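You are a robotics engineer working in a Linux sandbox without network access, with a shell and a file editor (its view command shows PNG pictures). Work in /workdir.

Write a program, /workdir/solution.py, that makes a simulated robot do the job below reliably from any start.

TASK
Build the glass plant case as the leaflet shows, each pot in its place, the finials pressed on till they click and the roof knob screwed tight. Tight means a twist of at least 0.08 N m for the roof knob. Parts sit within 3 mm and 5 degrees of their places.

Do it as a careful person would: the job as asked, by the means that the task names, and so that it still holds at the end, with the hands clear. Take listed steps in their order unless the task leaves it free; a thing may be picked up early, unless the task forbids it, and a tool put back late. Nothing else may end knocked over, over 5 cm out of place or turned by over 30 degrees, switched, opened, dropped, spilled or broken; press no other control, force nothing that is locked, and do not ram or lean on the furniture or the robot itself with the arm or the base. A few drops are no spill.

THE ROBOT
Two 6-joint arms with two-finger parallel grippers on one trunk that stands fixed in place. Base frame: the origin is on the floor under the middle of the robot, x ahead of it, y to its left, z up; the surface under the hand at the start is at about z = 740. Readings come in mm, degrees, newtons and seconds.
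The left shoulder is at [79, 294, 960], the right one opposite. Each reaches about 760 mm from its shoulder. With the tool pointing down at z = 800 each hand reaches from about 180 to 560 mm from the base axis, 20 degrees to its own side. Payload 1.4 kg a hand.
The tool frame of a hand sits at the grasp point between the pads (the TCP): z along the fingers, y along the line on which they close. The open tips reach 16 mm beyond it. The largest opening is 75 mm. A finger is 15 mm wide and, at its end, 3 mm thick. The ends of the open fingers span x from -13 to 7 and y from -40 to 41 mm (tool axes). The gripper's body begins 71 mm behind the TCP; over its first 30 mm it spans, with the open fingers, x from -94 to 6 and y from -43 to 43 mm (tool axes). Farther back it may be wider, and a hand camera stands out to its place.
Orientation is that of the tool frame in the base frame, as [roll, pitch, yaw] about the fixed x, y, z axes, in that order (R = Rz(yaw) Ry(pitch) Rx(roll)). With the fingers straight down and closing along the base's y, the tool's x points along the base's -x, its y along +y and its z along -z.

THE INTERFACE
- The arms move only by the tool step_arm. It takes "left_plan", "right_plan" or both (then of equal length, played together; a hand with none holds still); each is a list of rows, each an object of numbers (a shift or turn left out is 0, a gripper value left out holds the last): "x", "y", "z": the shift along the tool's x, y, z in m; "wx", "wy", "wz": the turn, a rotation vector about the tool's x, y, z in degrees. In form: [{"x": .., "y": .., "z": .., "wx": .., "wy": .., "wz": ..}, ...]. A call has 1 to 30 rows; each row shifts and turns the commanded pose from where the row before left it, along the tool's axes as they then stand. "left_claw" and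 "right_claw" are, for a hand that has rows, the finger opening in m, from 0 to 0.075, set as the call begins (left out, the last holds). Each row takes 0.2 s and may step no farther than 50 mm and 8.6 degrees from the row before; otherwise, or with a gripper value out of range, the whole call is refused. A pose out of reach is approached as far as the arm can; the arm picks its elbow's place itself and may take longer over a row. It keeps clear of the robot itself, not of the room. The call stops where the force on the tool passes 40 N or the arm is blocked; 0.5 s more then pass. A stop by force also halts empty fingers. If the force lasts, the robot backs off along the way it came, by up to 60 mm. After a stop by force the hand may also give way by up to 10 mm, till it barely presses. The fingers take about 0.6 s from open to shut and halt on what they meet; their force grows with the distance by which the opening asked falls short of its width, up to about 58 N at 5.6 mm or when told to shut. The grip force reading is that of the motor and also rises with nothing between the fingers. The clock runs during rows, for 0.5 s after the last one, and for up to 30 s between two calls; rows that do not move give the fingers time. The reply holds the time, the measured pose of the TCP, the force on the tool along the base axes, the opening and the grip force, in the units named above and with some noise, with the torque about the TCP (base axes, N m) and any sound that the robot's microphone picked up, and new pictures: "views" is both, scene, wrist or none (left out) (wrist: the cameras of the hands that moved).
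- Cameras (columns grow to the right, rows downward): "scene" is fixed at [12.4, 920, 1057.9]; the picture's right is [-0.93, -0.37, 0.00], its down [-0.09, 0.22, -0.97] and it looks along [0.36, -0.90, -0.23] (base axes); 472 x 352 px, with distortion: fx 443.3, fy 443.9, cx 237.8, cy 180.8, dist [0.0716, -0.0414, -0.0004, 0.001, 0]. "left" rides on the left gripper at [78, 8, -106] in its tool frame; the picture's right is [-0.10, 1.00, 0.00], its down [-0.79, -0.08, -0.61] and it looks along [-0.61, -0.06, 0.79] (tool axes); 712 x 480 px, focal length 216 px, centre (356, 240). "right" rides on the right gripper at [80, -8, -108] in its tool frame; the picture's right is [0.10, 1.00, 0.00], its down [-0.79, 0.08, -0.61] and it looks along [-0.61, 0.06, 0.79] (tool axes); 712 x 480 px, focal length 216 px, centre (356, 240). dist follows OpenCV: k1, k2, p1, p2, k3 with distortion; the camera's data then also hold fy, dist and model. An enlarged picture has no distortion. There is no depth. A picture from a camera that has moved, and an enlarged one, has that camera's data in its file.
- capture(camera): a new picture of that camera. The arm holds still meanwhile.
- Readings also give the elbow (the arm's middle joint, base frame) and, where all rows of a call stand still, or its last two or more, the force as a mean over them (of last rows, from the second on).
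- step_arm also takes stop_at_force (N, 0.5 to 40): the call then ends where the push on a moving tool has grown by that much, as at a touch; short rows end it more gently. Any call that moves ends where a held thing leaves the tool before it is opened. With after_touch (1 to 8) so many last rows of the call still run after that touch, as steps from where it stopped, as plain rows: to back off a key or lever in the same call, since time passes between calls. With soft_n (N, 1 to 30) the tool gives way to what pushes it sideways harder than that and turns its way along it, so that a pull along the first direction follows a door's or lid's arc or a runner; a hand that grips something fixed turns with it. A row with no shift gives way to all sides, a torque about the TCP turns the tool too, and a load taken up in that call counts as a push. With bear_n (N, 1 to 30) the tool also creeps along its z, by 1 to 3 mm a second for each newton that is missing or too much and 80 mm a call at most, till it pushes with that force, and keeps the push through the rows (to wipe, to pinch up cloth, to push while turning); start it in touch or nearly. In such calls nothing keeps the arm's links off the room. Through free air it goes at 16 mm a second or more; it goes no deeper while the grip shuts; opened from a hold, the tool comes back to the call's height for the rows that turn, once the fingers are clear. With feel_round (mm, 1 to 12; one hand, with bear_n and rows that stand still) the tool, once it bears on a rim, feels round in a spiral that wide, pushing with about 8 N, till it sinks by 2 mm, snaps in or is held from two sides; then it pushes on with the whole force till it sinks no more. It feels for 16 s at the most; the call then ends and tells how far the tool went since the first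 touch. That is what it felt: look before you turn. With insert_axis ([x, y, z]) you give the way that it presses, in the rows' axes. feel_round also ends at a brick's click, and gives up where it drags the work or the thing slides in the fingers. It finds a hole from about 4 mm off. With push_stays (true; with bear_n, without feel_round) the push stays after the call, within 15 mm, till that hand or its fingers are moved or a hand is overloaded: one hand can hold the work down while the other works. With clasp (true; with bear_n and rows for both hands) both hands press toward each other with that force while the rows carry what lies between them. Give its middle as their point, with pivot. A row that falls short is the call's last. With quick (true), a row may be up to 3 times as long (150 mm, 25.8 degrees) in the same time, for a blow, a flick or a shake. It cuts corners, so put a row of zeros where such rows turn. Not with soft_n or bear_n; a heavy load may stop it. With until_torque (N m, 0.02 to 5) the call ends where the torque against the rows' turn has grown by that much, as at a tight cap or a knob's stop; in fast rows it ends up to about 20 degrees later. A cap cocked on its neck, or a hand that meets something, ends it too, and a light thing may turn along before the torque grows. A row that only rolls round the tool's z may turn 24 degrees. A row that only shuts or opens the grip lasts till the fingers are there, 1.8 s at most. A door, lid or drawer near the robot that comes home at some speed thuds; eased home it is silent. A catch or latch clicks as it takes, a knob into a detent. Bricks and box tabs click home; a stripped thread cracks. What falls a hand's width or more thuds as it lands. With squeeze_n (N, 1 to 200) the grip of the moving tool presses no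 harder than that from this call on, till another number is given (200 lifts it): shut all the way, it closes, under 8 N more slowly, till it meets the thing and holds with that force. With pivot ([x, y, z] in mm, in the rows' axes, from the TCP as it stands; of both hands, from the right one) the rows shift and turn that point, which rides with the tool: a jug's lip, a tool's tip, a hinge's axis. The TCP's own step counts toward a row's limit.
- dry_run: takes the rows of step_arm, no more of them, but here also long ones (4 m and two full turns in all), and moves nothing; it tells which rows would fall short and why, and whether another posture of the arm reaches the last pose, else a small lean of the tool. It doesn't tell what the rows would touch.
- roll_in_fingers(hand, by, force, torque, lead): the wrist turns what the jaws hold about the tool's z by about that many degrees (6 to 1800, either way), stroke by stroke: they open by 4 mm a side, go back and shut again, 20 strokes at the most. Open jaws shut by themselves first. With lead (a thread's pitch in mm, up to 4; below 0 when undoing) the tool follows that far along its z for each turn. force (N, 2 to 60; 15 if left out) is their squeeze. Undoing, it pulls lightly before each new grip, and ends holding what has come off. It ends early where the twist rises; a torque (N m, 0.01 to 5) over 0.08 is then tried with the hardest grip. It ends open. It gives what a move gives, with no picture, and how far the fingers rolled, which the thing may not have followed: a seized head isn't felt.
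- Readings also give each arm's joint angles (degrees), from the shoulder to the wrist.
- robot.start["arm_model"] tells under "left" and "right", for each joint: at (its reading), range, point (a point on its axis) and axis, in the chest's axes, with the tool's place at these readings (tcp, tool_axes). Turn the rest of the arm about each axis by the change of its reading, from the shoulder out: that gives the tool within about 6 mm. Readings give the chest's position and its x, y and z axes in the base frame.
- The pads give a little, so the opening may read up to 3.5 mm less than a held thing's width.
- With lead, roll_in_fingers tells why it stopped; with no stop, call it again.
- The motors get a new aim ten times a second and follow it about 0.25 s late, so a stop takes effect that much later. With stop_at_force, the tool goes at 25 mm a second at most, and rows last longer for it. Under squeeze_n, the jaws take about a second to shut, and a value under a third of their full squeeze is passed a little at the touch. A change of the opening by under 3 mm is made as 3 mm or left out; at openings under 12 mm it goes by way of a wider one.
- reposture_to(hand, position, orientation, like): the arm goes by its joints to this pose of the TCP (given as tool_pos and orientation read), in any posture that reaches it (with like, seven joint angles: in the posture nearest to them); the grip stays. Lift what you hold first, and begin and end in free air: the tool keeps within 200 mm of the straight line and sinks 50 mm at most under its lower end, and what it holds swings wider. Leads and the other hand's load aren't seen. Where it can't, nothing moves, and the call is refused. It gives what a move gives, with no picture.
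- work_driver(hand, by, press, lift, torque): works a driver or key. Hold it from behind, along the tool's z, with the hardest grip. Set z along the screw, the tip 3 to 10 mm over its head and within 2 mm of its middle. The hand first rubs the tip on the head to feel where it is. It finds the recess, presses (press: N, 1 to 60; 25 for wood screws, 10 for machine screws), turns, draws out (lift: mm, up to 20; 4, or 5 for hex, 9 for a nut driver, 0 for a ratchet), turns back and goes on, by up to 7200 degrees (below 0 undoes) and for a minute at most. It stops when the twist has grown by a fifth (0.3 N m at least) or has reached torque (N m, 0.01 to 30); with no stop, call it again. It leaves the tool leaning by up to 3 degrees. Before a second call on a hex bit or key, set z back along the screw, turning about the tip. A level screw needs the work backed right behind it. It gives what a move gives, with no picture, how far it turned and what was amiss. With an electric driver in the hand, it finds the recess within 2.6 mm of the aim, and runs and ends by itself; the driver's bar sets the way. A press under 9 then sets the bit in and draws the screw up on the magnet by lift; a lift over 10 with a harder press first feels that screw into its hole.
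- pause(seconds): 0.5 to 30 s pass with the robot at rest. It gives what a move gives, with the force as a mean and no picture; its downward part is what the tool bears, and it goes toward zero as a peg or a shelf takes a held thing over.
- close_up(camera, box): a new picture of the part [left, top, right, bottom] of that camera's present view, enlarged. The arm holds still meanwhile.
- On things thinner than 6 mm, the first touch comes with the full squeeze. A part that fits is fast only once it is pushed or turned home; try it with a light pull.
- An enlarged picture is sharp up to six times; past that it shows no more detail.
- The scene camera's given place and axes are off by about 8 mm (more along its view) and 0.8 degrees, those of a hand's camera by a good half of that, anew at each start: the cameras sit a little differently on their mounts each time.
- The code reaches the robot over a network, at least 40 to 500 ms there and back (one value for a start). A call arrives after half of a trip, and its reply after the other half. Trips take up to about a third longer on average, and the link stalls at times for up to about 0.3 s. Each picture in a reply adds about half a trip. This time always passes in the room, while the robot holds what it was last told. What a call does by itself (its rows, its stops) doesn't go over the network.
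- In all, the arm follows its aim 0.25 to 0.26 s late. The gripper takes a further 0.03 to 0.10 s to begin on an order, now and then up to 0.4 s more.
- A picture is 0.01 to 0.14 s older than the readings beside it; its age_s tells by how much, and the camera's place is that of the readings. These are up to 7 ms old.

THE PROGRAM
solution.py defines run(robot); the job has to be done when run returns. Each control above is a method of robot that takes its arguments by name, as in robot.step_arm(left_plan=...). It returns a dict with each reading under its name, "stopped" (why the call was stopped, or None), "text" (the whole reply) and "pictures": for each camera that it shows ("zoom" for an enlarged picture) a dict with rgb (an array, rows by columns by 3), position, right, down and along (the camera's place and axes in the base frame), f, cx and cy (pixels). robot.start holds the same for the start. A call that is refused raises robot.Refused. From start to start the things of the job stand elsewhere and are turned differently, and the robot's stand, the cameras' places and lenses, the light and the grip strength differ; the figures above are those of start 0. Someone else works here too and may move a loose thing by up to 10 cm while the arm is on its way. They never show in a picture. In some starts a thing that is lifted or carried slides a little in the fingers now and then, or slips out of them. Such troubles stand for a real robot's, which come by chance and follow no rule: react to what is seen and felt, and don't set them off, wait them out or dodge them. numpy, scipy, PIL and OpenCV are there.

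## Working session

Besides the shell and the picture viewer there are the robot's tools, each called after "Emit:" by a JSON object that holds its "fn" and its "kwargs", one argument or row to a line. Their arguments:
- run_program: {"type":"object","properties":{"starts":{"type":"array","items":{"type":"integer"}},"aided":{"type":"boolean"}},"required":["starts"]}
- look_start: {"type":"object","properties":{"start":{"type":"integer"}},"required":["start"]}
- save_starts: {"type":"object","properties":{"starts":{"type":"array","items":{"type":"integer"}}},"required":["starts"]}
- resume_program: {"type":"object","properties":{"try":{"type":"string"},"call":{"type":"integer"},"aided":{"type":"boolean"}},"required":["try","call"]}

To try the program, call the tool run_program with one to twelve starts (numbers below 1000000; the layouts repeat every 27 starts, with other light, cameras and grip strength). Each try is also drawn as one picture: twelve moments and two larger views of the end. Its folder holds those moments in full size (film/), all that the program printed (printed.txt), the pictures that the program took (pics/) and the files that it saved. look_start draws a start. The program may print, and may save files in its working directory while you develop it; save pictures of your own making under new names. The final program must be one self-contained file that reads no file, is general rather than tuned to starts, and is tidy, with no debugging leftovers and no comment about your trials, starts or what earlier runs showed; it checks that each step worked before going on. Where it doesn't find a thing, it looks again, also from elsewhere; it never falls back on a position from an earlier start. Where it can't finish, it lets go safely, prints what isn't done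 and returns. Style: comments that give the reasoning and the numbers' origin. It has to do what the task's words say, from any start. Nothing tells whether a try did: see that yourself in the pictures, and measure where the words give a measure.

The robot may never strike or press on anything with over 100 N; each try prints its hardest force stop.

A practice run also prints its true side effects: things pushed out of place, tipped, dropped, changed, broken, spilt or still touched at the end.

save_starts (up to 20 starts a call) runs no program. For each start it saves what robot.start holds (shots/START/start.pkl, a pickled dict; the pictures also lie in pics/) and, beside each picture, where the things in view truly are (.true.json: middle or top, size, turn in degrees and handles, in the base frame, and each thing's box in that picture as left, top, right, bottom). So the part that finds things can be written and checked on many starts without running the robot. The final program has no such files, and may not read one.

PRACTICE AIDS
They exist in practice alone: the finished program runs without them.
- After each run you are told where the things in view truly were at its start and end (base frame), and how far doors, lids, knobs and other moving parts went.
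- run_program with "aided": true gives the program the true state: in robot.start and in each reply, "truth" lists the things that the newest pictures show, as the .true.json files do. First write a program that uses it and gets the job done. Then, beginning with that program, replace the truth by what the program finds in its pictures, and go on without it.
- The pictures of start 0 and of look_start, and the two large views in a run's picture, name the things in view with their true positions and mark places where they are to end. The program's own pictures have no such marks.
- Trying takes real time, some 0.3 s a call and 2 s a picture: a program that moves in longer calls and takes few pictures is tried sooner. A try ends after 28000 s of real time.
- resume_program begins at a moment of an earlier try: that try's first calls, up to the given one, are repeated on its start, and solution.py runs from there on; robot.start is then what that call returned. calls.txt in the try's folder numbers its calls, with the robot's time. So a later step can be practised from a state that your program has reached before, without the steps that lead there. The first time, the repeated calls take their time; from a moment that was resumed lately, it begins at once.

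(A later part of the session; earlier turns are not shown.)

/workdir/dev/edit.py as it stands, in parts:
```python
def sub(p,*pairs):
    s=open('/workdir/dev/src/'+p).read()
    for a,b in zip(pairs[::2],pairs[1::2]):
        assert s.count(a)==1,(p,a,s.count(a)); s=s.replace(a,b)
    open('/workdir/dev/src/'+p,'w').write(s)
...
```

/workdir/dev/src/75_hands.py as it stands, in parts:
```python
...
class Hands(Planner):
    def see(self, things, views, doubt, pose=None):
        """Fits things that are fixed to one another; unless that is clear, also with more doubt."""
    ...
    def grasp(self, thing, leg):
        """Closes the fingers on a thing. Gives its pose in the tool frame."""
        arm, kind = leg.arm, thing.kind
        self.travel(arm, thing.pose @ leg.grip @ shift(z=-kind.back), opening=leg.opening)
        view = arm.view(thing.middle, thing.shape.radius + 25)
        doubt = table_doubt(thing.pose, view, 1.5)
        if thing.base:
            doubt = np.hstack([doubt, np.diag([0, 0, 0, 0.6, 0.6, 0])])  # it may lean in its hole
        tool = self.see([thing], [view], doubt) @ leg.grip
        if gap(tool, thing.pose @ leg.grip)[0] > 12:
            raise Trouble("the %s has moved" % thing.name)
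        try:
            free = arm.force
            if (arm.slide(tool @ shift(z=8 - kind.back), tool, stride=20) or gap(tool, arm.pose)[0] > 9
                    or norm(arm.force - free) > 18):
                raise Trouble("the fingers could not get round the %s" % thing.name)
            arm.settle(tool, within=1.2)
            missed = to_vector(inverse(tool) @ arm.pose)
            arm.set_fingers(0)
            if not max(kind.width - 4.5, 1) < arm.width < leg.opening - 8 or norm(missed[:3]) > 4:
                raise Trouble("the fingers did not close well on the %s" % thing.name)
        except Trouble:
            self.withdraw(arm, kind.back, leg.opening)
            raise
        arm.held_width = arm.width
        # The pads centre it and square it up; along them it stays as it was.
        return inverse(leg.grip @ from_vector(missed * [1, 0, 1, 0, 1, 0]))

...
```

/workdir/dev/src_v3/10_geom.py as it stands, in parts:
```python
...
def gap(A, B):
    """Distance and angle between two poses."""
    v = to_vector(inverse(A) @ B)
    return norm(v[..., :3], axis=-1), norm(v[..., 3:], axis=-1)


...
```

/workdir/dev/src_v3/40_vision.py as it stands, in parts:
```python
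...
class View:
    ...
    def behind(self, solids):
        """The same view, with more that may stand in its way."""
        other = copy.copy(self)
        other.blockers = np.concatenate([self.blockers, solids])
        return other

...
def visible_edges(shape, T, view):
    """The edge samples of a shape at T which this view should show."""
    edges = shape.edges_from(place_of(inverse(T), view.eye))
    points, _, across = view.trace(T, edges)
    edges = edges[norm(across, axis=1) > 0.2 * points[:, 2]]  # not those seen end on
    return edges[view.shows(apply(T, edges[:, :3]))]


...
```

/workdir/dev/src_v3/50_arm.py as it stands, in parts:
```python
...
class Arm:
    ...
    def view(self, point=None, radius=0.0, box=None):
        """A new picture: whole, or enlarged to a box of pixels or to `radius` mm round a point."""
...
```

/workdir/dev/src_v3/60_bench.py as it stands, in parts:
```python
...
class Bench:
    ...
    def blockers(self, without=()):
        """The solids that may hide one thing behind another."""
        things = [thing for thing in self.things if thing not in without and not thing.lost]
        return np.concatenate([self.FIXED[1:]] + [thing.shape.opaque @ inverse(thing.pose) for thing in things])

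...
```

```bash
cd /workdir && cat dev/src/80_job.py; cat dev/xdev.py
```

```text
# ---------------------------------------------------------------------------------------------
# The job, in the leaflet's order
# ---------------------------------------------------------------------------------------------

class Job(Hands):
    def __init__(self, robot):
        super().__init__(robot)
        self.leg = None  # the latest one
        self.waiting = []  # parts for which room is being made
        self.front = 1  # which of the plinth's long sides faces the robot

    @contextlib.contextmanager
    def optional(self):
        """For what only makes the job easier: trouble just ends it, unless a hand is left loaded."""
        try:
            yield
        except Trouble:
            if any(map(self.carried, self.arms)):
                raise

    def make_room(self, thing):
        """Sees to it that a hand can get at a part: puts its neighbours aside, or draws it in."""
        near = sorted((other for other in self.loose() if other not in self.waiting + [thing]),
                      key=lambda other: norm(other.middle - thing.middle))[:4]
        choices = [others for count in (0, 1, 2) for others in itertools.combinations(near, count)]
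        small = thing.shape.radius < 45 and not self.frame.base
        for rake, others in itertools.product((False, True) if small else (False,), choices):
            solids = self.solids([thing, *others] + [self.frame] * rake)
            if self.rake_way(thing, solids) if rake else self.takeable(thing, solids):
                break
        else:
            return
        kept_clear, waiting = self.kept_clear, self.waiting
        try:
            self.waiting = waiting + [thing]
            self.kept_clear = kept_clear + [block(235, 110, 0, 50, -105) @ shift(*-thing.pose[:2, 3], -TABLE)]
            for other in others:
                self.carry(other, None)
            if rake:
                self.rake(thing)
        finally:
            self.kept_clear, self.waiting = kept_clear, waiting

    def rake(self, thing):
        frame = self.frame
        self.look_again(thing)
        way = self.rake_way(thing, self.solids([thing, frame]))
        if way:
            self.carry(frame, way[0])
            near = way[1] @ inverse(way[0].pose) @ frame.pose
            self.drag(frame, frame, self.slide_leg(frame, frame, near, self.solids([thing, frame]))[1])
            thing.put(shift(*raked(thing, frame.pose) - thing.middle) @ thing.pose)
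            self.carry(frame, None)
            self.look_again(thing)

    def fetch(self, thing, seat, detour, failed):
        """Looks once more where a part is, and picks it up for its next leg."""
        if thing.lost:
            self.locate(thing)
        for _ in range(3):
            self.make_room(thing)
            leg = self.plan(thing, seat, detour, failed)
            like = leg.arm.joints_for(thing.pose @ leg.grip @ shift(z=-100))
            if not self.look_again(thing.base or thing, leg.arm, like):
                break
        self.leg = leg
        self.take(thing, leg)

    def recover(self, thing, troubles):
        """After trouble with a part: gets the hand into free air and finds out how things stand."""
        leg = self.leg
        if thing.base in self.arms and leg.arm.slipped:
            thing.put(thing.pose)
            self.withdraw(leg.arm, thing.kind.back, leg.opening, 1)
            self.locate(thing, [leg.seat])
        elif thing.base in self.arms:
            if leg.seat.base:
                depth = leg.seat.entry + 12 - self.height(thing, leg.seat.pose)
                if depth > 3 and norm(thing.pose[:2, 3] - leg.seat.pose[:2, 3]) < 20:
                    leg.arm.slide(raised(leg.arm.pose, depth), stride=15)
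                self.look_again(leg.seat.base)
        elif thing.base and troubles > 1:
            self.look_again(thing.base)
            self.locate(thing, [leg.seat] if leg else [])

    def carry(self, thing, seat):
        """Brings a part to its seat, by as many legs as it takes; with no seat, out of the way."""
        self.leg = self.leg if thing.base in self.arms else None
        legs, failed, upset = 0, [], False
        while legs < 7:
            try:
                if upset:
                    upset = False
                    self.recover(thing, len(failed))
                detour = DETOUR * (1 + legs)
                if thing.base in self.arms:
                    self.leg = self.plan(thing, seat, detour, failed, self.leg)
                else:
                    self.fetch(thing, seat, detour, failed)
                if thing.base in self.arms:
                    self.set_down(thing, self.leg)
                    if self.leg.seat is seat or not seat:
                        return
                legs += 1
            except Trouble:
                failed, upset = failed + [self.leg], True
                if len(failed) > 5:
                    raise
        raise Trouble("the %s could not be brought to its place" % thing.name)

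    def clear_way(self, thing, goal, stuck):
        """Puts aside what is in a thing's way. What cannot be moved is added to `stuck`."""
        for other in self.in_the_way(thing, goal):
            if other not in stuck:
                try:
                    self.plan(other, None)
                except Trouble:
                    stuck.append(other)
                    return False
                self.carry(other, None)
        return True

    def drag(self, thing, handle, leg):
        """Slides a thing over the table to the leg's seat, by a handle that is part of it."""
        arm = leg.arm
        local = self.grasp(handle, leg) @ inverse(handle.pose) @ thing.pose
        try:
            tool = leg.seat.pose @ inverse(local)
            arm.slide(tool, stride=16)
            # The soft arm trails by the friction's pull, which is made up for.
            arm.slide(shift(*np.clip(tool[:2, 3] - arm.pose[:2, 3], -25, 25)) @ arm.aimed, stride=10)
        finally:
            thing.lay(arm.pose @ local)
            arm.held_width = 0.0
            self.let_go(arm, handle)
        self.look_again(thing, arm)

    def reserve(self, site):
        """Keeps what is put aside from where the plinth and the rack will go."""
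        self.kept_clear = self.swept(self.plinth, site) + self.swept(self.rack, self.rack_site())
        self.coming = block(104, 79, 0, 190)[None] @ inverse(site)

    def site_plinth(self):
        plinth, stuck = self.plinth, [self.rack, self.stand, self.easel]
        for _ in range(8):
            leg = self.best_site(stuck)
            if not leg:
                break
            self.reserve(leg.seat.pose)
            with self.optional():
                if self.clear_way(plinth, leg.seat.pose, stuck) and not self.look_again(plinth, leg.arm):
                    self.drag(plinth, plinth, leg)
        self.reserve(plinth.pose)
        self.front = 1 if plinth.pose[0, 1] > 0 else -1

    def site_rack(self):
        """Pulls the rack by its first pane as far as is needed, and takes it back by the last."""
        rack = self.rack
        for _ in range(4):
            site, panes = self.rack_site(), self.family(rack)[1:]
            ahead = (inverse(site) @ rack.pose)[1, 3]
            if ahead < 6 and (ahead > -10 or len(panes) > 1):
                return
            with self.optional():
                self.clear_way(rack, site, [self.plinth, self.stand, self.easel])
                if not self.look_again(rack):
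                    pane = min(panes, key=lambda pane: pane.local[1, 3])
                    cost, leg = self.slide_leg(rack, pane, site, self.solids([rack, *panes]))
                    if np.isfinite(cost):
                        self.rack_home = rack.pose if self.rack_home is None else self.rack_home
                        self.drag(rack, pane, leg)

    def gather(self):
        """Moves the parts that the case would shut in, or that lie out of reach, while there is
        room and the frame is at hand."""
        for thing in (self.frame, self.knob, *self.finials, self.roof):
            with self.optional():
                if thing.lost:
                    self.locate(thing)
                later = np.concatenate([self.solids(self.loose() + self.posts + self.panes), self.coming])
                if not self.takeable(thing, later):
                    self.carry(thing, None)

    def plant(self, colour):
        """The leaflet shows the case with a long side to the front, which is the one nearer to the
        robot: orange and blue stand at the back, orange and yellow on the left."""
        x, y = {"orange": (-36, 22), "blue": (36, 22), "yellow": (-36, -22), "white": (36, -22)}[colour]
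        seat = Seat(shift(self.front * x, self.front * y, 6), self.plinth, 14, 1.0, 6)
        pot = next(pot for pot in self.pots if colour in pot.name)
        if not self.takeable(pot, self.solids(self.loose())):
            self.site_rack()
        self.carry(pot, seat)

    def fit_next(self, things, seats):
        """Takes the part that is easiest to get at to the hardest of the free seats."""
        loose = [thing for thing in things if thing.base is not self.plinth]
        thing = min(loose, key=lambda thing: min(norm(thing.middle - (*arm.kin.base, TABLE)) for arm in self.arms))
        seat = self.hardest(thing.kind, seats)
        self.carry(thing, seat)
        return thing, seat

    def fit_pane(self, pane):
        self.site_rack()
        self.carry(pane, self.hardest(pane.kind, self.grooves[pane.kind]))

    def fit_finial(self):
        """The leaning hand that brings a finial is too soft to press it home, so it is gripped
        anew from above."""
        finial, pin = self.fit_next(self.finials, self.pins)
        failed = []
        while not self.leg.arm.clicked:
            if len(failed) > 3:
                raise Trouble("a finial did not click")
            self.leg = self.plan(finial, pin, np.inf, failed)
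            failed.append(self.leg)
            try:
                self.press_on(finial, self.leg)
            except Trouble:
                self.look_again(self.plinth)
                self.locate(finial, [pin])
                if not finial.base:
                    self.carry(finial, pin)

    def fit_knob(self):
        seat = self.seats[KNOB]
        for last_chance in (False, False, True):
            if not self.knob.base:
                self.carry(self.knob, seat)
            try:
                return self.screw_on(self.knob)
            except Trouble:
                if last_chance:
                    raise
                self.look_again(self.plinth)
                self.locate(self.knob, [seat])

    def stand_down(self):
        """Puts down what a hand still holds, and takes both hands clear."""
        for arm in sorted(self.arms, key=lambda arm: arm.parked):
            held = self.carried(arm)
            with contextlib.suppress(Trouble):
                if held:
                    self.carry(held, None)
            with contextlib.suppress(Trouble):
                if self.carried(arm):
                    self.abandon(arm, held)
                self.park(arm)

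    def abandon(self, arm, thing):
        """Lowers a part that nothing will take till it rests on what is below, and leaves it there."""
        arm.slide(raised(arm.pose, TABLE - apply(thing.pose, thing.shape.hull)[:, 2].min() - 5), stop_at_force=8)
        thing.put(thing.pose)
        self.let_go(arm, thing)

    def steps(self):
        yield "finding the parts", self.survey
        yield "bringing the plinth within reach", self.site_plinth
        yield "the grid", functools.partial(self.carry, self.grid, self.seats[GRID])
        for colour in POT_COLOURS:
            yield "the %s pot" % colour, functools.partial(self.plant, colour)
        yield "the posts", self.gather
        for _ in range(4):
            yield "the posts", functools.partial(self.fit_next, self.posts, self.sockets)
        for pane in self.panes[::-1]:  # the nearest is the handle by which the rack is moved
            yield "the panes", functools.partial(self.fit_pane, pane)
        yield "the frame", self.gather
        yield "the frame", functools.partial(self.carry, self.frame, self.seats[FRAME])
        for _ in range(4):
            yield "the finials", self.fit_finial
        yield "the roof", functools.partial(self.carry, self.roof, self.seats[ROOF])
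        yield "the knob", self.fit_knob


def run(robot):
    job = Job(robot)
    steps = list(job.steps())
    try:
        while steps:
            steps[0][1]()
            del steps[0]
    except (Trouble, robot.Refused) as trouble:
        print("Stopped, because %s. Not done: %s." % (trouble, ", ".join(dict(steps))))
    job.stand_down()


# ======================= development harness (never in the final file) =======================
import pickle,time,os,traceback,json
np.set_printoptions(precision=2,suppress=True,linewidth=200)
CFG=json.load(open('/workdir/dev/cfg.json'))
T0=time.time(); LOGF=open('trace.txt','w'); PICS=[0]
def log(*a): print('[%d %.0fs]'%(Proxy.calls,time.time()-T0),*a,file=LOGF,flush=True)
class Proxy:
    calls=0
    def __init__(s,robot,start): s.robot,s.start,s.Refused=robot,start,robot.Refused
    def __getattr__(s,name):
        f=getattr(s.robot,name)
        def call(**k):
            r=f(**k); Proxy.calls+=1; Proxy.last=r
            extra=[l for l in r['text'].split('\n') if not l.startswith(('left_','right_','clock','chest','left joints','right joints','stops so far'))] if name!='close_up' else []
            if r.get('stopped') or extra: log('  !',name,r.get('stopped'),extra)
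            return r
        return call
def state(job):
    ref=lambda b:None if b is None else ('arm',job.arms.index(b)) if b in job.arms else ('thing',job.things.index(b))
    return dict(things=[(t.name,t.local,ref(t.base)) for t in job.things],arms=[(a.model.errors,a.aim,a.q,a.width,a.parked) for a in job.arms],
        attrs={k:v for k,v in vars(job).items() if k in('mat','barred','kept_clear','front','rack_home')},start=job.arms[0].robot.start,calls=Proxy.calls)
def restore(job,st):
    for t,(n,l,b) in zip(job.things,st['things']): t.name,t.local,t.base=n,l,(None if b is None else (job.arms if b[0]=='arm' else job.things)[b[1]])
    for a,v in zip(job.arms,st['arms']): a.model.errors,a.aim,a.q,a.width,a.parked=v
    vars(job).update(st['attrs'])
def drawn(view,shape,T):
    img=np.ascontiguousarray(view.rgb[:,:,::-1]); E=visible_edges(shape,T,view)
    if len(E):
        px,n,_=edge_slopes(view,T,E); o,f=view.edge_offsets(px,n,2)
        for (u,v),ok in zip(px,f&(abs(o)<1.1)): cv2.circle(img,(int(round(u*8)),int(round(v*8))),7,(255,0,255) if ok else (255,255,0),-1,cv2.LINE_AA,3)
    return img
_fit=fit_pose; WHO=['']
def fit_pose(shape,guess,doubt,views,rough=True):
    f=_fit(shape,guess,doubt,views,rough)
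    if WHO[0]:
        PICS[0]+=1; d=shift(*guess[:3,3]); d=to_vector(inverse(d)@f.pose@inverse(guess)@d)
        log('   fit#%d'%PICS[0],WHO[0],'sh %.2f n %d su %.1f'%(f.share,f.count,f.surprise),'d',d,'sd',f.spread)
        cv2.imwrite('f%03d.jpg'%PICS[0],np.hstack([drawn(v,shape,f.pose) for v in views]))
        if CFG.get('keep'): pickle.dump((guess,doubt,[(v.rgb,v.f,v.centre,v.pose,v.blockers) for v in views],WHO[0],f.pose),open('f%03d.pkl'%PICS[0],'wb'))
    return f
def wrap(cls,name,before=None,after=None):
    f=getattr(cls,name)
    def g(self,*a,**k):
        if before: before(self,*a,**k)
        try: r=f(self,*a,**k)
        finally:
            if name=='see': WHO[0]=''
        if after: after(self,r,*a,**k)
        return r
    setattr(cls,name,g)
def _leg(s,l,t=None,*a,**k):
    if l is None: return log(' no leg')
    t=t if isinstance(t,Thing) else s.plinth; A=t.pose@l.grip; B=l.seat.pose@l.spin@l.grip
    log(' leg',t.name,l.arm.hand,'from',A[:3,3].round(),'lean %.0f'%(180-lean_of(A)),'to',B[:3,3].round(),'lean %.0f'%(180-lean_of(B)),l.seat.base.name if l.seat.base else 'table')
wrap(Job,'plan',after=_leg); wrap(Job,'best_site',after=_leg)
wrap(Job,'see',before=lambda s,things,*a,**k:WHO.__setitem__(0,things[0].name+('(held)' if things[0].base in s.arms else '')))
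wrap(Job,'lower',after=lambda s,h,arm,*a:log('  lowered h %.1f lag %.1f'%(h,arm.lag),'F',arm.force))
wrap(Job,'look_at',after=lambda s,v,p,*a,**k:log('  look',np.round(p)))
wrap(Job,'find',after=lambda s,r,things,*a:log(' find',things[0].name,r,*[np.round(t.middle[:2]) for t in things]))
wrap(Job,'judge',after=lambda s,r,t,g,views,*a:len(views)==1 and r[0]>.3 and log('    judge',t.name,'%.2f'%r[0],r[1][:3,3],r[2]))
_tr=Trouble.__init__
class Halt(Exception): pass
NTR=[0]
def _trouble(s,*a):
    log('  TROUBLE',*a); _tr(s,*a); NTR[0]+=1
    if NTR[0]>=CFG.get('halt',999): raise Halt(*a)
Trouble.__init__=_trouble
def _play(a,r,rows,opening=None,**k):
    if CFG.get('moves'): log('      mv',len(rows),'at',a.pose[:3,3],'lag',a.pose[:3,3]-a.aimed[:3,3],'rot %.1f'%gap(a.pose,a.aimed)[1],'F',a.force,'w',a.width)
wrap(Arm,'play',after=_play)
def run(robot):
    st=pickle.load(open(CFG['ck'],'rb')) if CFG.get('ck') and robot.start['clock']>0 else None

    log('begin',time.strftime('%H:%M:%S'))
    job=Job(Proxy(robot,st['start'] if st else robot.start)); first=0
    if st: restore(job,st); Proxy.calls=st['calls']; first=st['step']
    try:
        for i,(name,step) in enumerate(list(job.steps())+[('end',lambda:None)]):
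            if i<first: continue
            pickle.dump(dict(state(job),step=i),open('ck%02d.pkl'%i,'wb')); log('STEP',i,name)
            if i>=CFG.get('until',99): break
            if CFG.get('extra') and i==CFG.get('extra_at',first): exec(open(CFG['extra']).read(),dict(globals(),job=job)); break
            step()
        print('reached step',i,'calls',Proxy.calls,'real %.0f'%(time.time()-T0),'cpu %.0f'%time.process_time())
    except Exception: print('step',i,name,'call',Proxy.calls,traceback.format_exc()[-700:])
```

```bash
cd /workdir && cat dev/mock.py dev/allmock.sh dev/cfg.py dev/build.py dev/edit.py; nproc; free -g
```

```text
"""planner dry run: ideal robot, perfect sight.  python3 mock.py [v] [bad=0.05] starts..."""
from lib import *
import lib,traceback
from layouts import truth
V='v' in sys.argv; OPT=dict(a.split('=') for a in sys.argv[1:] if '=' in a); BAD=float(OPT.get('bad',0)); SEED=int(OPT.get('seed',0))
rng=np.random.default_rng(SEED); NOTES=[]; JOB=[None]; STEP=['']
def note(*a):
    s=' '.join(map(str,a))
    if 'no hand can' not in s: NOTES.append(STEP[0]+':'+s)
    if V: print('   ##',s,flush=True)
def log(*a):
    if V: print(*a,flush=True)
class Robot:
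    class Refused(Exception): pass
    def __init__(s,start):
        s.start=start; s.r={k:v for k,v in start.items() if k!='pictures'}; s.cmd={}; s.clock=0; s.pics=0; s.calls=0; s.rolled=0
        for h in('left','right'):
            T=shift(*start[h+'_tool_pos']); T[:3,:3]=Rotation.from_euler('xyz',start[h+'_orientation'],degrees=True).as_matrix(); s.cmd[h]=T
    def step_arm(s,**k):
        job=JOB[0]; h='left' if 'left_plan' in k else 'right'; arm=job.arms[h=='right']; rows=k[h+'_plan']; assert 1<=len(rows)<=30
        poses=[s.cmd[h]]; s.r['text']=''; s.r['stopped']=None
        for r in rows:
            v=np.array([r[x] for x in('x','y','z','wx','wy','wz')])*([1e3]*3+[1]*3)
            if norm(v[:3])>50 or norm(v[3:])>8.6: raise s.Refused('row %s'%v)
            poses.append(poses[-1]@from_vector(v))
        s.cmd[h]=poses[-1]; s.clock+=.2*len(rows)+.8; s.calls+=1
        q=arm.kin.joints_for(np.array(poses)); T=arm.model.true_pose(q[-1]); tcp=T[:3,3]
        near=min((t for t in job.things if not t.lost and len(t.kind.grips)),key=lambda t:depth_outside(t.shape.solids@inverse(t.pose),apply(T,[(0,0,8),(0,0,12)])).min())
        if h+'_claw' in k:
            w=1000*k[h+'_claw']; s.clock+=.4
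            if w<1 and depth_outside(near.shape.solids@inverse(near.pose),apply(T,[(0,0,8),(0,0,12)])).min()<3: w=near.kind.width-.5
            s.r[h+'_width']=w
        held=job.carried(arm)
        if held and BAD and rng.random()<BAD/4: s.r[h+'_width']=0.; log('  SLIP')
        if 'until_torque' in k: s.rolled+=gap(poses[0],poses[-1])[1]
        s.r[h+'_ft_torque']=[0,0,.5*(s.rolled>2100)]
        if arm.kin.slack(q).min()<-9: note('joint limit',h,round(arm.kin.slack(q).min()))
        fam=job.family(job.dragged)+[near] if job.dragging else []
        room=job.clearance(arm,q,s.r[h+'_width'],job.solids([held]+(fam if job.dragging else [near]))).min()
        if room<-4: note('room',h,round(room),culprit(job,arm,q,s.r[h+'_width'],[held]+(fam if job.dragging else [near]))[1],tcp.round())
        s.r[h+'_tool_pos']=list(s.cmd[h][:3,3]); s.r[h+'_orientation']=list(Rotation.from_matrix(s.cmd[h][:3,:3]).as_euler('xyz',degrees=True))
        return dict(s.r)
    def close_up(s,camera,box):
        s.pics+=1; l,t,r,b=box; z=712/(r-l); assert 0<=l+1e-6 and r<=712.001 and 0<=t+1e-6 and b<=480.001,box
        return dict(pictures=dict(zoom=dict(f=216*z,cx=(356-l)*z,cy=(240-t)*z,size=(712,round((b-t)*z)))))
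class GeoView(View):
    def __init__(s,p,pose,blockers=()):
        s.f=p['f']; s.centre=np.array([p['cx'],p['cy']])-.5; s.size=np.array(p['size']); s.pose,s.eye=pose,pose[:3,3]; s.blockers=np.reshape(blockers,(-1,PLANES,4))
lib.View=GeoView
def fit(shape,guess,doubt,views,rough=True):
    n=sum(len(visible_edges(shape,guess,v)) for v in views)
    return Fit(guess,.9,int(.8*n))
lib.fit_pose=fit; lib.outline_colours=lambda *a:[np.array([BRASS])]*2
class NoSearch:
    def __init__(s,*a): pass
lib.Search=NoSearch
_tr=Trouble.__init__
def _t(s,*a): note('TROUBLE',*a); _tr(s,*a)
Trouble.__init__=_t
class Mock(Job):
    dragging=False; legs=0
    def survey(s): pass
    def guesses(s,*a): return [(0.,NOWHERE,None)]
    def see(s,things,*a,**k):
        if rng.random()<BAD: raise Trouble('(made up) not seen')
        return super().see(things,*a,**k)
    def look_for(s,things,near,*a,**k):
        t=things[0]; s.look_at(np.array([*near[:2],750]),130); note('look_for',t.name)
        if t.kind in s.holes or not len(t.kind.grips) or t is s.plinth: return False
        t.put(flat_pose(*near[:2],740,0)); spots=s.spots(t); t.put(min(spots,key=lambda p:norm(p.pose[:2,3]-near[:2])).pose); return True
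    def lower(s,arm,thing,goal,seat):
        arm.slide(raised(goal,seat.entry+4)@inverse(thing.local)); arm.slide(goal@inverse(thing.local)); arm.robot.clock+=4+seat.entry/7; return 0.
    def plan(s,thing,seat,*a,**k):
        s.last=(thing,seat); return super().plan(thing,seat,*a,**k)
    def press_on(s,thing,leg):
        s.grasp(thing,leg); leg.arm.held_width=0; leg.arm.robot.clock+=8; leg.arm.clicked=True; s.let_go(leg.arm,thing)
    def drag(s,thing,handle,leg):
        log(' drag',thing.name,thing.pose[:2,3].round(),'->',leg.seat.pose[:2,3].round(),round(float(yaw_of(leg.seat.pose)))); s.dragging=True; s.drags.append(thing.name[:4])
        s.dragged=thing
        try: super().drag(thing,handle,leg)
        finally: s.dragging=False
    def take(s,t,l):
        A=t.pose@l.grip; B=l.seat.pose@l.spin@l.grip; s.taken.append(t.name.split()[-1][:3]+'~'*int(t.kind.askew[l.choice[2]]))
        log(' leg',t.name,l.arm.hand,'from',A[:3,3].round(),'lean %.0f'%(180-lean_of(A)),'to',B[:3,3].round(),'lean %.0f'%(180-lean_of(B)),l.seat.base.name if l.seat.base else 'table')
        super().take(t,l)
    def let_go(s,arm,thing):
        if thing.kind is FINIAL and not thing.base and s.leg and thing.kind.askew[s.leg.choice[2]]:
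            y=arm.pose[:3,1]; d=unit(np.array([-y[1],y[0],0])); a=thing.pose[:3,2]; d=d*np.sign(d@a); m=thing.middle
            T=flat_pose(0,0,0,bearing(d))@FINIAL.stances[0]; thing.lay(shift(*(m-place_of(T,thing.shape.middle)))@T)
        super().let_go(arm,thing)
def world(n):
    start=pickle.load(open(f'/workdir/shots/{n}/start.pkl','rb')); job=JOB[0]=Mock(Robot(start)); job.taken=[]; job.drags=[]
    if n==15:
        j=load_ck('018',1); w=dict(mat=j.mat,things=[(t.name,t.local) for t in j.things],errors=[a.model.errors for a in j.arms])
    elif os.path.exists(f'worlds/{n}.pkl'): w=pickle.load(open(f'worlds/{n}.pkl','rb'))
    else: w=None
    r=np.random.default_rng(n+100*SEED)
    if w:
        job.mat=w['mat']
        for t,(name,l) in zip(job.things,w['things']): t.name,t.local=name,l
        for a,e in zip(job.arms,w['errors']): a.model.errors=e; a.resync()
    else:
        T=truth(n); g=lambda n:sorted([t for t in T if n in t['name']],key=lambda t:t['centre'][0]); P=lambda t,d=0:flat_pose(*t['centre'][:2],740,t['yaw']+d)
        job.plinth.put(P(g('plinth')[0])); job.grid.put(P(g('grid')[0])); job.frame.put(P(g('frame')[0])); job.roof.put(P(g('roof')[0]))
        for p,t in zip(job.pots,g('thumb')): p.put(P(t)); p.name=t['name'].split()[0]+' pot'
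        for h,k in((job.rack,'pane'),(job.stand,'post')):
            c=np.array([t['centre'][:2] for t in g(k)]); h.put(flat_pose(*c.mean(0),740,bearing(c[-1]-c[0])-90*(k=='pane')))
        c=np.array([t['centre'][:2] for t in T]); x0=c[:,0].min()-25; ym=(c[:,1].min()+c[:,1].max())/2
        job.mat=np.array([(x0,ym-470),(836,ym-470),(836,ym+470),(x0,ym+470)])
        for _ in range(200):
            job.easel.put(flat_pose(x0+r.uniform(410,480),ym+r.uniform(-70,70),740,0))
            if not job.in_the_way(job.easel,job.easel.pose,3): break
    for t in [job.knob]+job.finials:
        if not w or SEED or (n,t) in((13,job.finials[3]),(14,job.finials[3])):
            t.put(NOWHERE); lo,hi=job.mat.min(0),job.mat.max(0); ym=(lo[1]+hi[1])/2
            for _ in range(999):
                t.put(flat_pose(lo[0]+r.uniform(5,480),ym+(r.uniform(-200,200) if t is job.knob else r.uniform(-510,-130)),740,r.uniform(0,360))@t.kind.stances[0])
                if not job.in_the_way(t,t.pose,15): break
    across=np.concatenate([job.mat[:,1]]+[apply(t.pose,t.shape.hull)[:,1]+d for t in job.things if not t.lost for d in(20,-20)])
    job.barred=[box(0,2000,across.max()+25,2000,0,TABLE+70),box(0,2000,across.min()-25,-2000,0,TABLE+70)]
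    return job
def culprit(job,arm,q,w,without):
    named=[('fix%d'%i,[b]) for i,b in enumerate(job.FIXED+job.barred)]+[(t.name,t.shape.solids@inverse(t.pose)) for t in job.things if t not in without and not t.lost]
    return min((job.clearance(arm,q,w,np.array(b)).min(),n) for n,b in named)
def why(job,thing,pose,rise):
    k=thing.kind; spins=k.spins if lean_of(pose)<45 else k.spins[:1]; out=[]
    for arm in job.arms:
        for g,grip in enumerate(k.grips):
            for sp in spins:
                T=pose@sp@grip; q=arm.joints_for(np.array([T,T@shift(z=-k.back),raised(T,rise)])); sl=arm.kin.slack(q).min()
                out.append((sl,arm,g,q,T))
    ok=[o for o in out if o[0]>1.5]
    if not ok: return 'no reach (best slack %.0f)'%max(o[0] for o in out)
    rooms=[job.clearance(a,q,k.openings[g],job.solids([thing])).min() for _,a,g,q,_ in ok]
    return '%d in reach, %d free; '%(len(ok),sum(r>-1 for r in rooms))+' '.join('%s g%d sl%.0f:%.0f %s'%(ok[i][1].hand[0],ok[i][2],ok[i][0],*culprit(job,ok[i][1],ok[i][3],k.openings[ok[i][2]],[thing])) for i in np.argsort(rooms)[::-1][:3])
def play(n):
    NOTES.clear(); job=world(n); rack=job.rack.pose; t0=time.process_time(); res='OK'
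    plan_picture(job,f'/tmp/plan{n}.png')
    try:
        for i,(name,step) in enumerate(job.steps()):
            if i>=int(OPT.get('until',99)): break
            STEP[0]=str(i); log('STEP',i,name,'%.0f'%job.arms[0].robot.clock); step()
        else: job.stand_down()
    except Trouble as e:
        res='FAIL %d %s'%(i,e)
        if 'no hand can carry' in res:
            t,seat=job.last; res+=' @%s HERE %s'%(t.middle[:2].round(),why(job,t,t.pose,LIFT))+(' THERE '+why(job,t,seat.pose,seat.entry+12) if seat else '')
    except Exception: res='CRASH %d '%i+traceback.format_exc()[-900:]
    plan_picture(job,f'/tmp/end{n}.png'); R=job.arms[0].robot; import collections
    print(n,res,'| sim %.0f pics %d cpu %.0f'%(R.clock,R.pics,time.process_time()-t0),'site',job.plinth.pose[:2,3].round(),round(float(yaw_of(job.plinth.pose))),'rack %.0f'%gap(rack,job.rack.pose)[0],'drags',*job.drags,'|',*['%s%d'%kv for kv in collections.Counter(job.taken).items()],flush=True)
    if NOTES and not V: print('     ',' ; '.join(NOTES)[:int(OPT.get('cut',420))],flush=True)
    return job
if __name__=='__main__':
    for n in [int(a) for a in sys.argv[1:] if a.isdigit()]: play(n)
#!/bin/bash
# allmock.sh [options]: all 27 layouts on both CPUs
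cd /workdir/dev
python3 mock.py "$@" $(seq 0 2 26) > /tmp/ma.txt 2>&1 &
python3 mock.py "$@" $(seq 1 2 25) > /tmp/mb.txt 2>&1; wait; cat /tmp/ma.txt /tmp/mb.txt
"""python3 dev/cfg.py key=value ... : writes cfg.json and builds the dev program. ck=RUN:STEP resumes"""
import sys,json,subprocess,pickle,glob
c={}
for a in sys.argv[1:]:
    k,v=a.split('=')
    if k=='ck':
        r,s=v.split(':'); d=glob.glob(f'/workdir/runs/{r}*')[0]; v=f'{d}/ck{int(s):02d}.pkl'; print('try',d.split('/')[-1],'call',pickle.load(open(v,'rb'))['calls'])
    c[k]=int(v) if v.isdigit() else v
json.dump(c,open('/workdir/dev/cfg.json','w')); subprocess.run(['python3','/workdir/dev/build.py','/workdir/dev/xdev.py'],check=True)
"""python3 dev/build.py [extra files...] : concatenates dev/src/[0-8]*.py and the extras into solution.py"""
import glob,sys
files=sorted(glob.glob('/workdir/dev/src/[0-8]*.py'))+sys.argv[1:]
open('/workdir/solution.py','w').write(''.join(open(f).read() for f in files))
compile(open('/workdir/solution.py').read(),'solution.py','exec')
def sub(p,*pairs):
    s=open('/workdir/dev/src/'+p).read()
    for a,b in zip(pairs[::2],pairs[1::2]):
        assert s.count(a)==1,(p,a,s.count(a)); s=s.replace(a,b)
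    open('/workdir/dev/src/'+p,'w').write(s)
def between_marks(p,a,b,new):
    s=open('/workdir/dev/src/'+p).read(); i=s.index(a); j=s.index(b,i) if b else len(s)
    open('/workdir/dev/src/'+p,'w').write(s[:i]+new+s[j:])
2
               total        used        free      shared  buff/cache   available
Mem:               3           0           3           0           0           3
Swap:              0           0           0
```

```bash
cd /workdir/dev && python3 - <<'E'
from edit import *
sub('75_hands.py',"""        tool = self.see([thing], [view], doubt) @ leg.grip
        if gap(tool, thing.pose @ leg.grip)[0] > 12:
""","""        # Where little of it can show from here, the look from above has to do.
        shown = len(visible_edges(thing.shape, thing.pose, view.behind(self.blockers([thing]))))
        tool = (self.see([thing], [view], doubt) if shown > 45 else thing.pose) @ leg.grip
        if gap(tool, thing.pose @ leg.grip)[0] > 12:
""")
E
sed -i "s/'kept_clear','front'/'kept_clear','coming','front'/" xdev.py && python3 mock.py until=8 20 && python3 cfg.py && (nohup sh -c "nice -n 19 python3 mock.py bad=0.05 seed=1 \$(seq 0 26)" > /tmp/bad1.txt 2>&1 &)
```

```text
20 OK | sim 198 pics 34 cpu 13 site [340. -36.] 180 rack 0 drags plin | kno1 gri1 pot4
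```

Emit:
{"fn": "run_program", "kwargs": {
  "starts": [1]
}}

```text
start 1: the program ran to its end; ended at 1443 s after 890 calls; force stops 3, the hardest at 47 N; side effects: none; picture: runs/032_start1/film.png
truly, at the start (base frame, mm): case plinth middle [476.0, 82.0, 752.0], turned -86.0 degrees; pot grid middle [374.0, 292.0, 758.0], turned 84.0 degrees; orange thumb pot middle [317.0, 131.0, 773.0], turned 7.0 degrees; blue thumb pot middle [462.0, 464.0, 773.0], turned 61.0 degrees; yellow thumb pot middle [280.0, 257.0, 773.0], turned 53.0 degrees; white thumb pot middle [355.0, 420.0, 773.0], turned -143.0 degrees; corner post middle [438.0, -280.0, 819.0], turned -113.0 degrees; corner post middle [480.0, -297.0, 819.0], turned -113.0 degrees; corner post middle [523.0, -315.0, 819.0], turned -113.0 degrees; corner post middle [565.0, -333.0, 819.0], turned -113.0 degrees; short pane middle [491.0, 303.0, 799.0], turned -73.0 degrees; short pane middle [526.0, 314.0, 799.0], turned -73.0 degrees; long pane middle [560.0, 324.0, 799.0], turned -73.0 degrees; long pane middle [594.0, 335.0, 799.0], turned -73.0 degrees; top frame middle [372.0, -128.0, 745.0], turned -90.0 degrees; glazed roof middle [568.0, -125.0, 775.0], turned 88.0 degrees
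truly, at the end (base frame, mm): case plinth middle [357.0, 71.0, 752.0], turned -89.0 degrees; pot grid middle [359.0, 70.0, 764.0], turned 91.0 degrees; orange thumb pot middle [380.0, 105.0, 779.0], turned 174.0 degrees; blue thumb pot middle [380.0, 35.0, 779.0], turned -171.0 degrees; yellow thumb pot middle [337.0, 105.0, 779.0], turned 103.0 degrees; white thumb pot middle [335.0, 33.0, 779.0], turned 12.0 degrees; corner post middle [411.0, 152.0, 821.0], turned 1.0 degrees; corner post middle [301.0, 151.0, 821.0], turned 1.0 degrees; corner post middle [414.0, -8.0, 821.0], turned -89.0 degrees; corner post middle [303.0, -10.0, 821.0], turned 1.0 degrees; short pane middle [477.0, 302.0, 799.0], turned -74.0 degrees; short pane middle [513.0, 310.0, 799.0], turned -74.0 degrees; long pane middle [547.0, 320.0, 799.0], turned -74.0 degrees; long pane middle [588.0, 332.0, 799.0], turned -74.0 degrees; top frame middle [372.0, -128.0, 745.0], turned -90.0 degrees; glazed roof middle [568.0, -125.0, 775.0], turned 88.0 degrees
step 12 the panes call 890 Traceback (most recent call last):
  File "solution.py", line 2497, in run
    step()
    ~~~~^^
  File "solution.py", line 2333, in fit_pane
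    self.carry(pane, self.hardest(pane.kind, self.grooves[pane.kind]))
    ~~~~~~~~~~^^^^^^^^^^^^^^^^^^^^^^^^^^^^^^^^^^^^^^^^^^^^^^^^^^^^^^^^
  File "solution.py", line 2223, in carry
    self.recover(thing, len(failed))
    ~~~~~~~~~~~~^^^^^^^^^^^^^^^^^^^^
  File "solution.py", line 2212, in recover
    self.look_again(thing.base)
    ~~~~~~~~~~~~~~~^^^^^^^^^^^^
  File "solution.py", line 1925, in look_again
    raise Trouble("the %s was not found" % thing.name)
<run_path>.Trouble: the pane rack was not found
```

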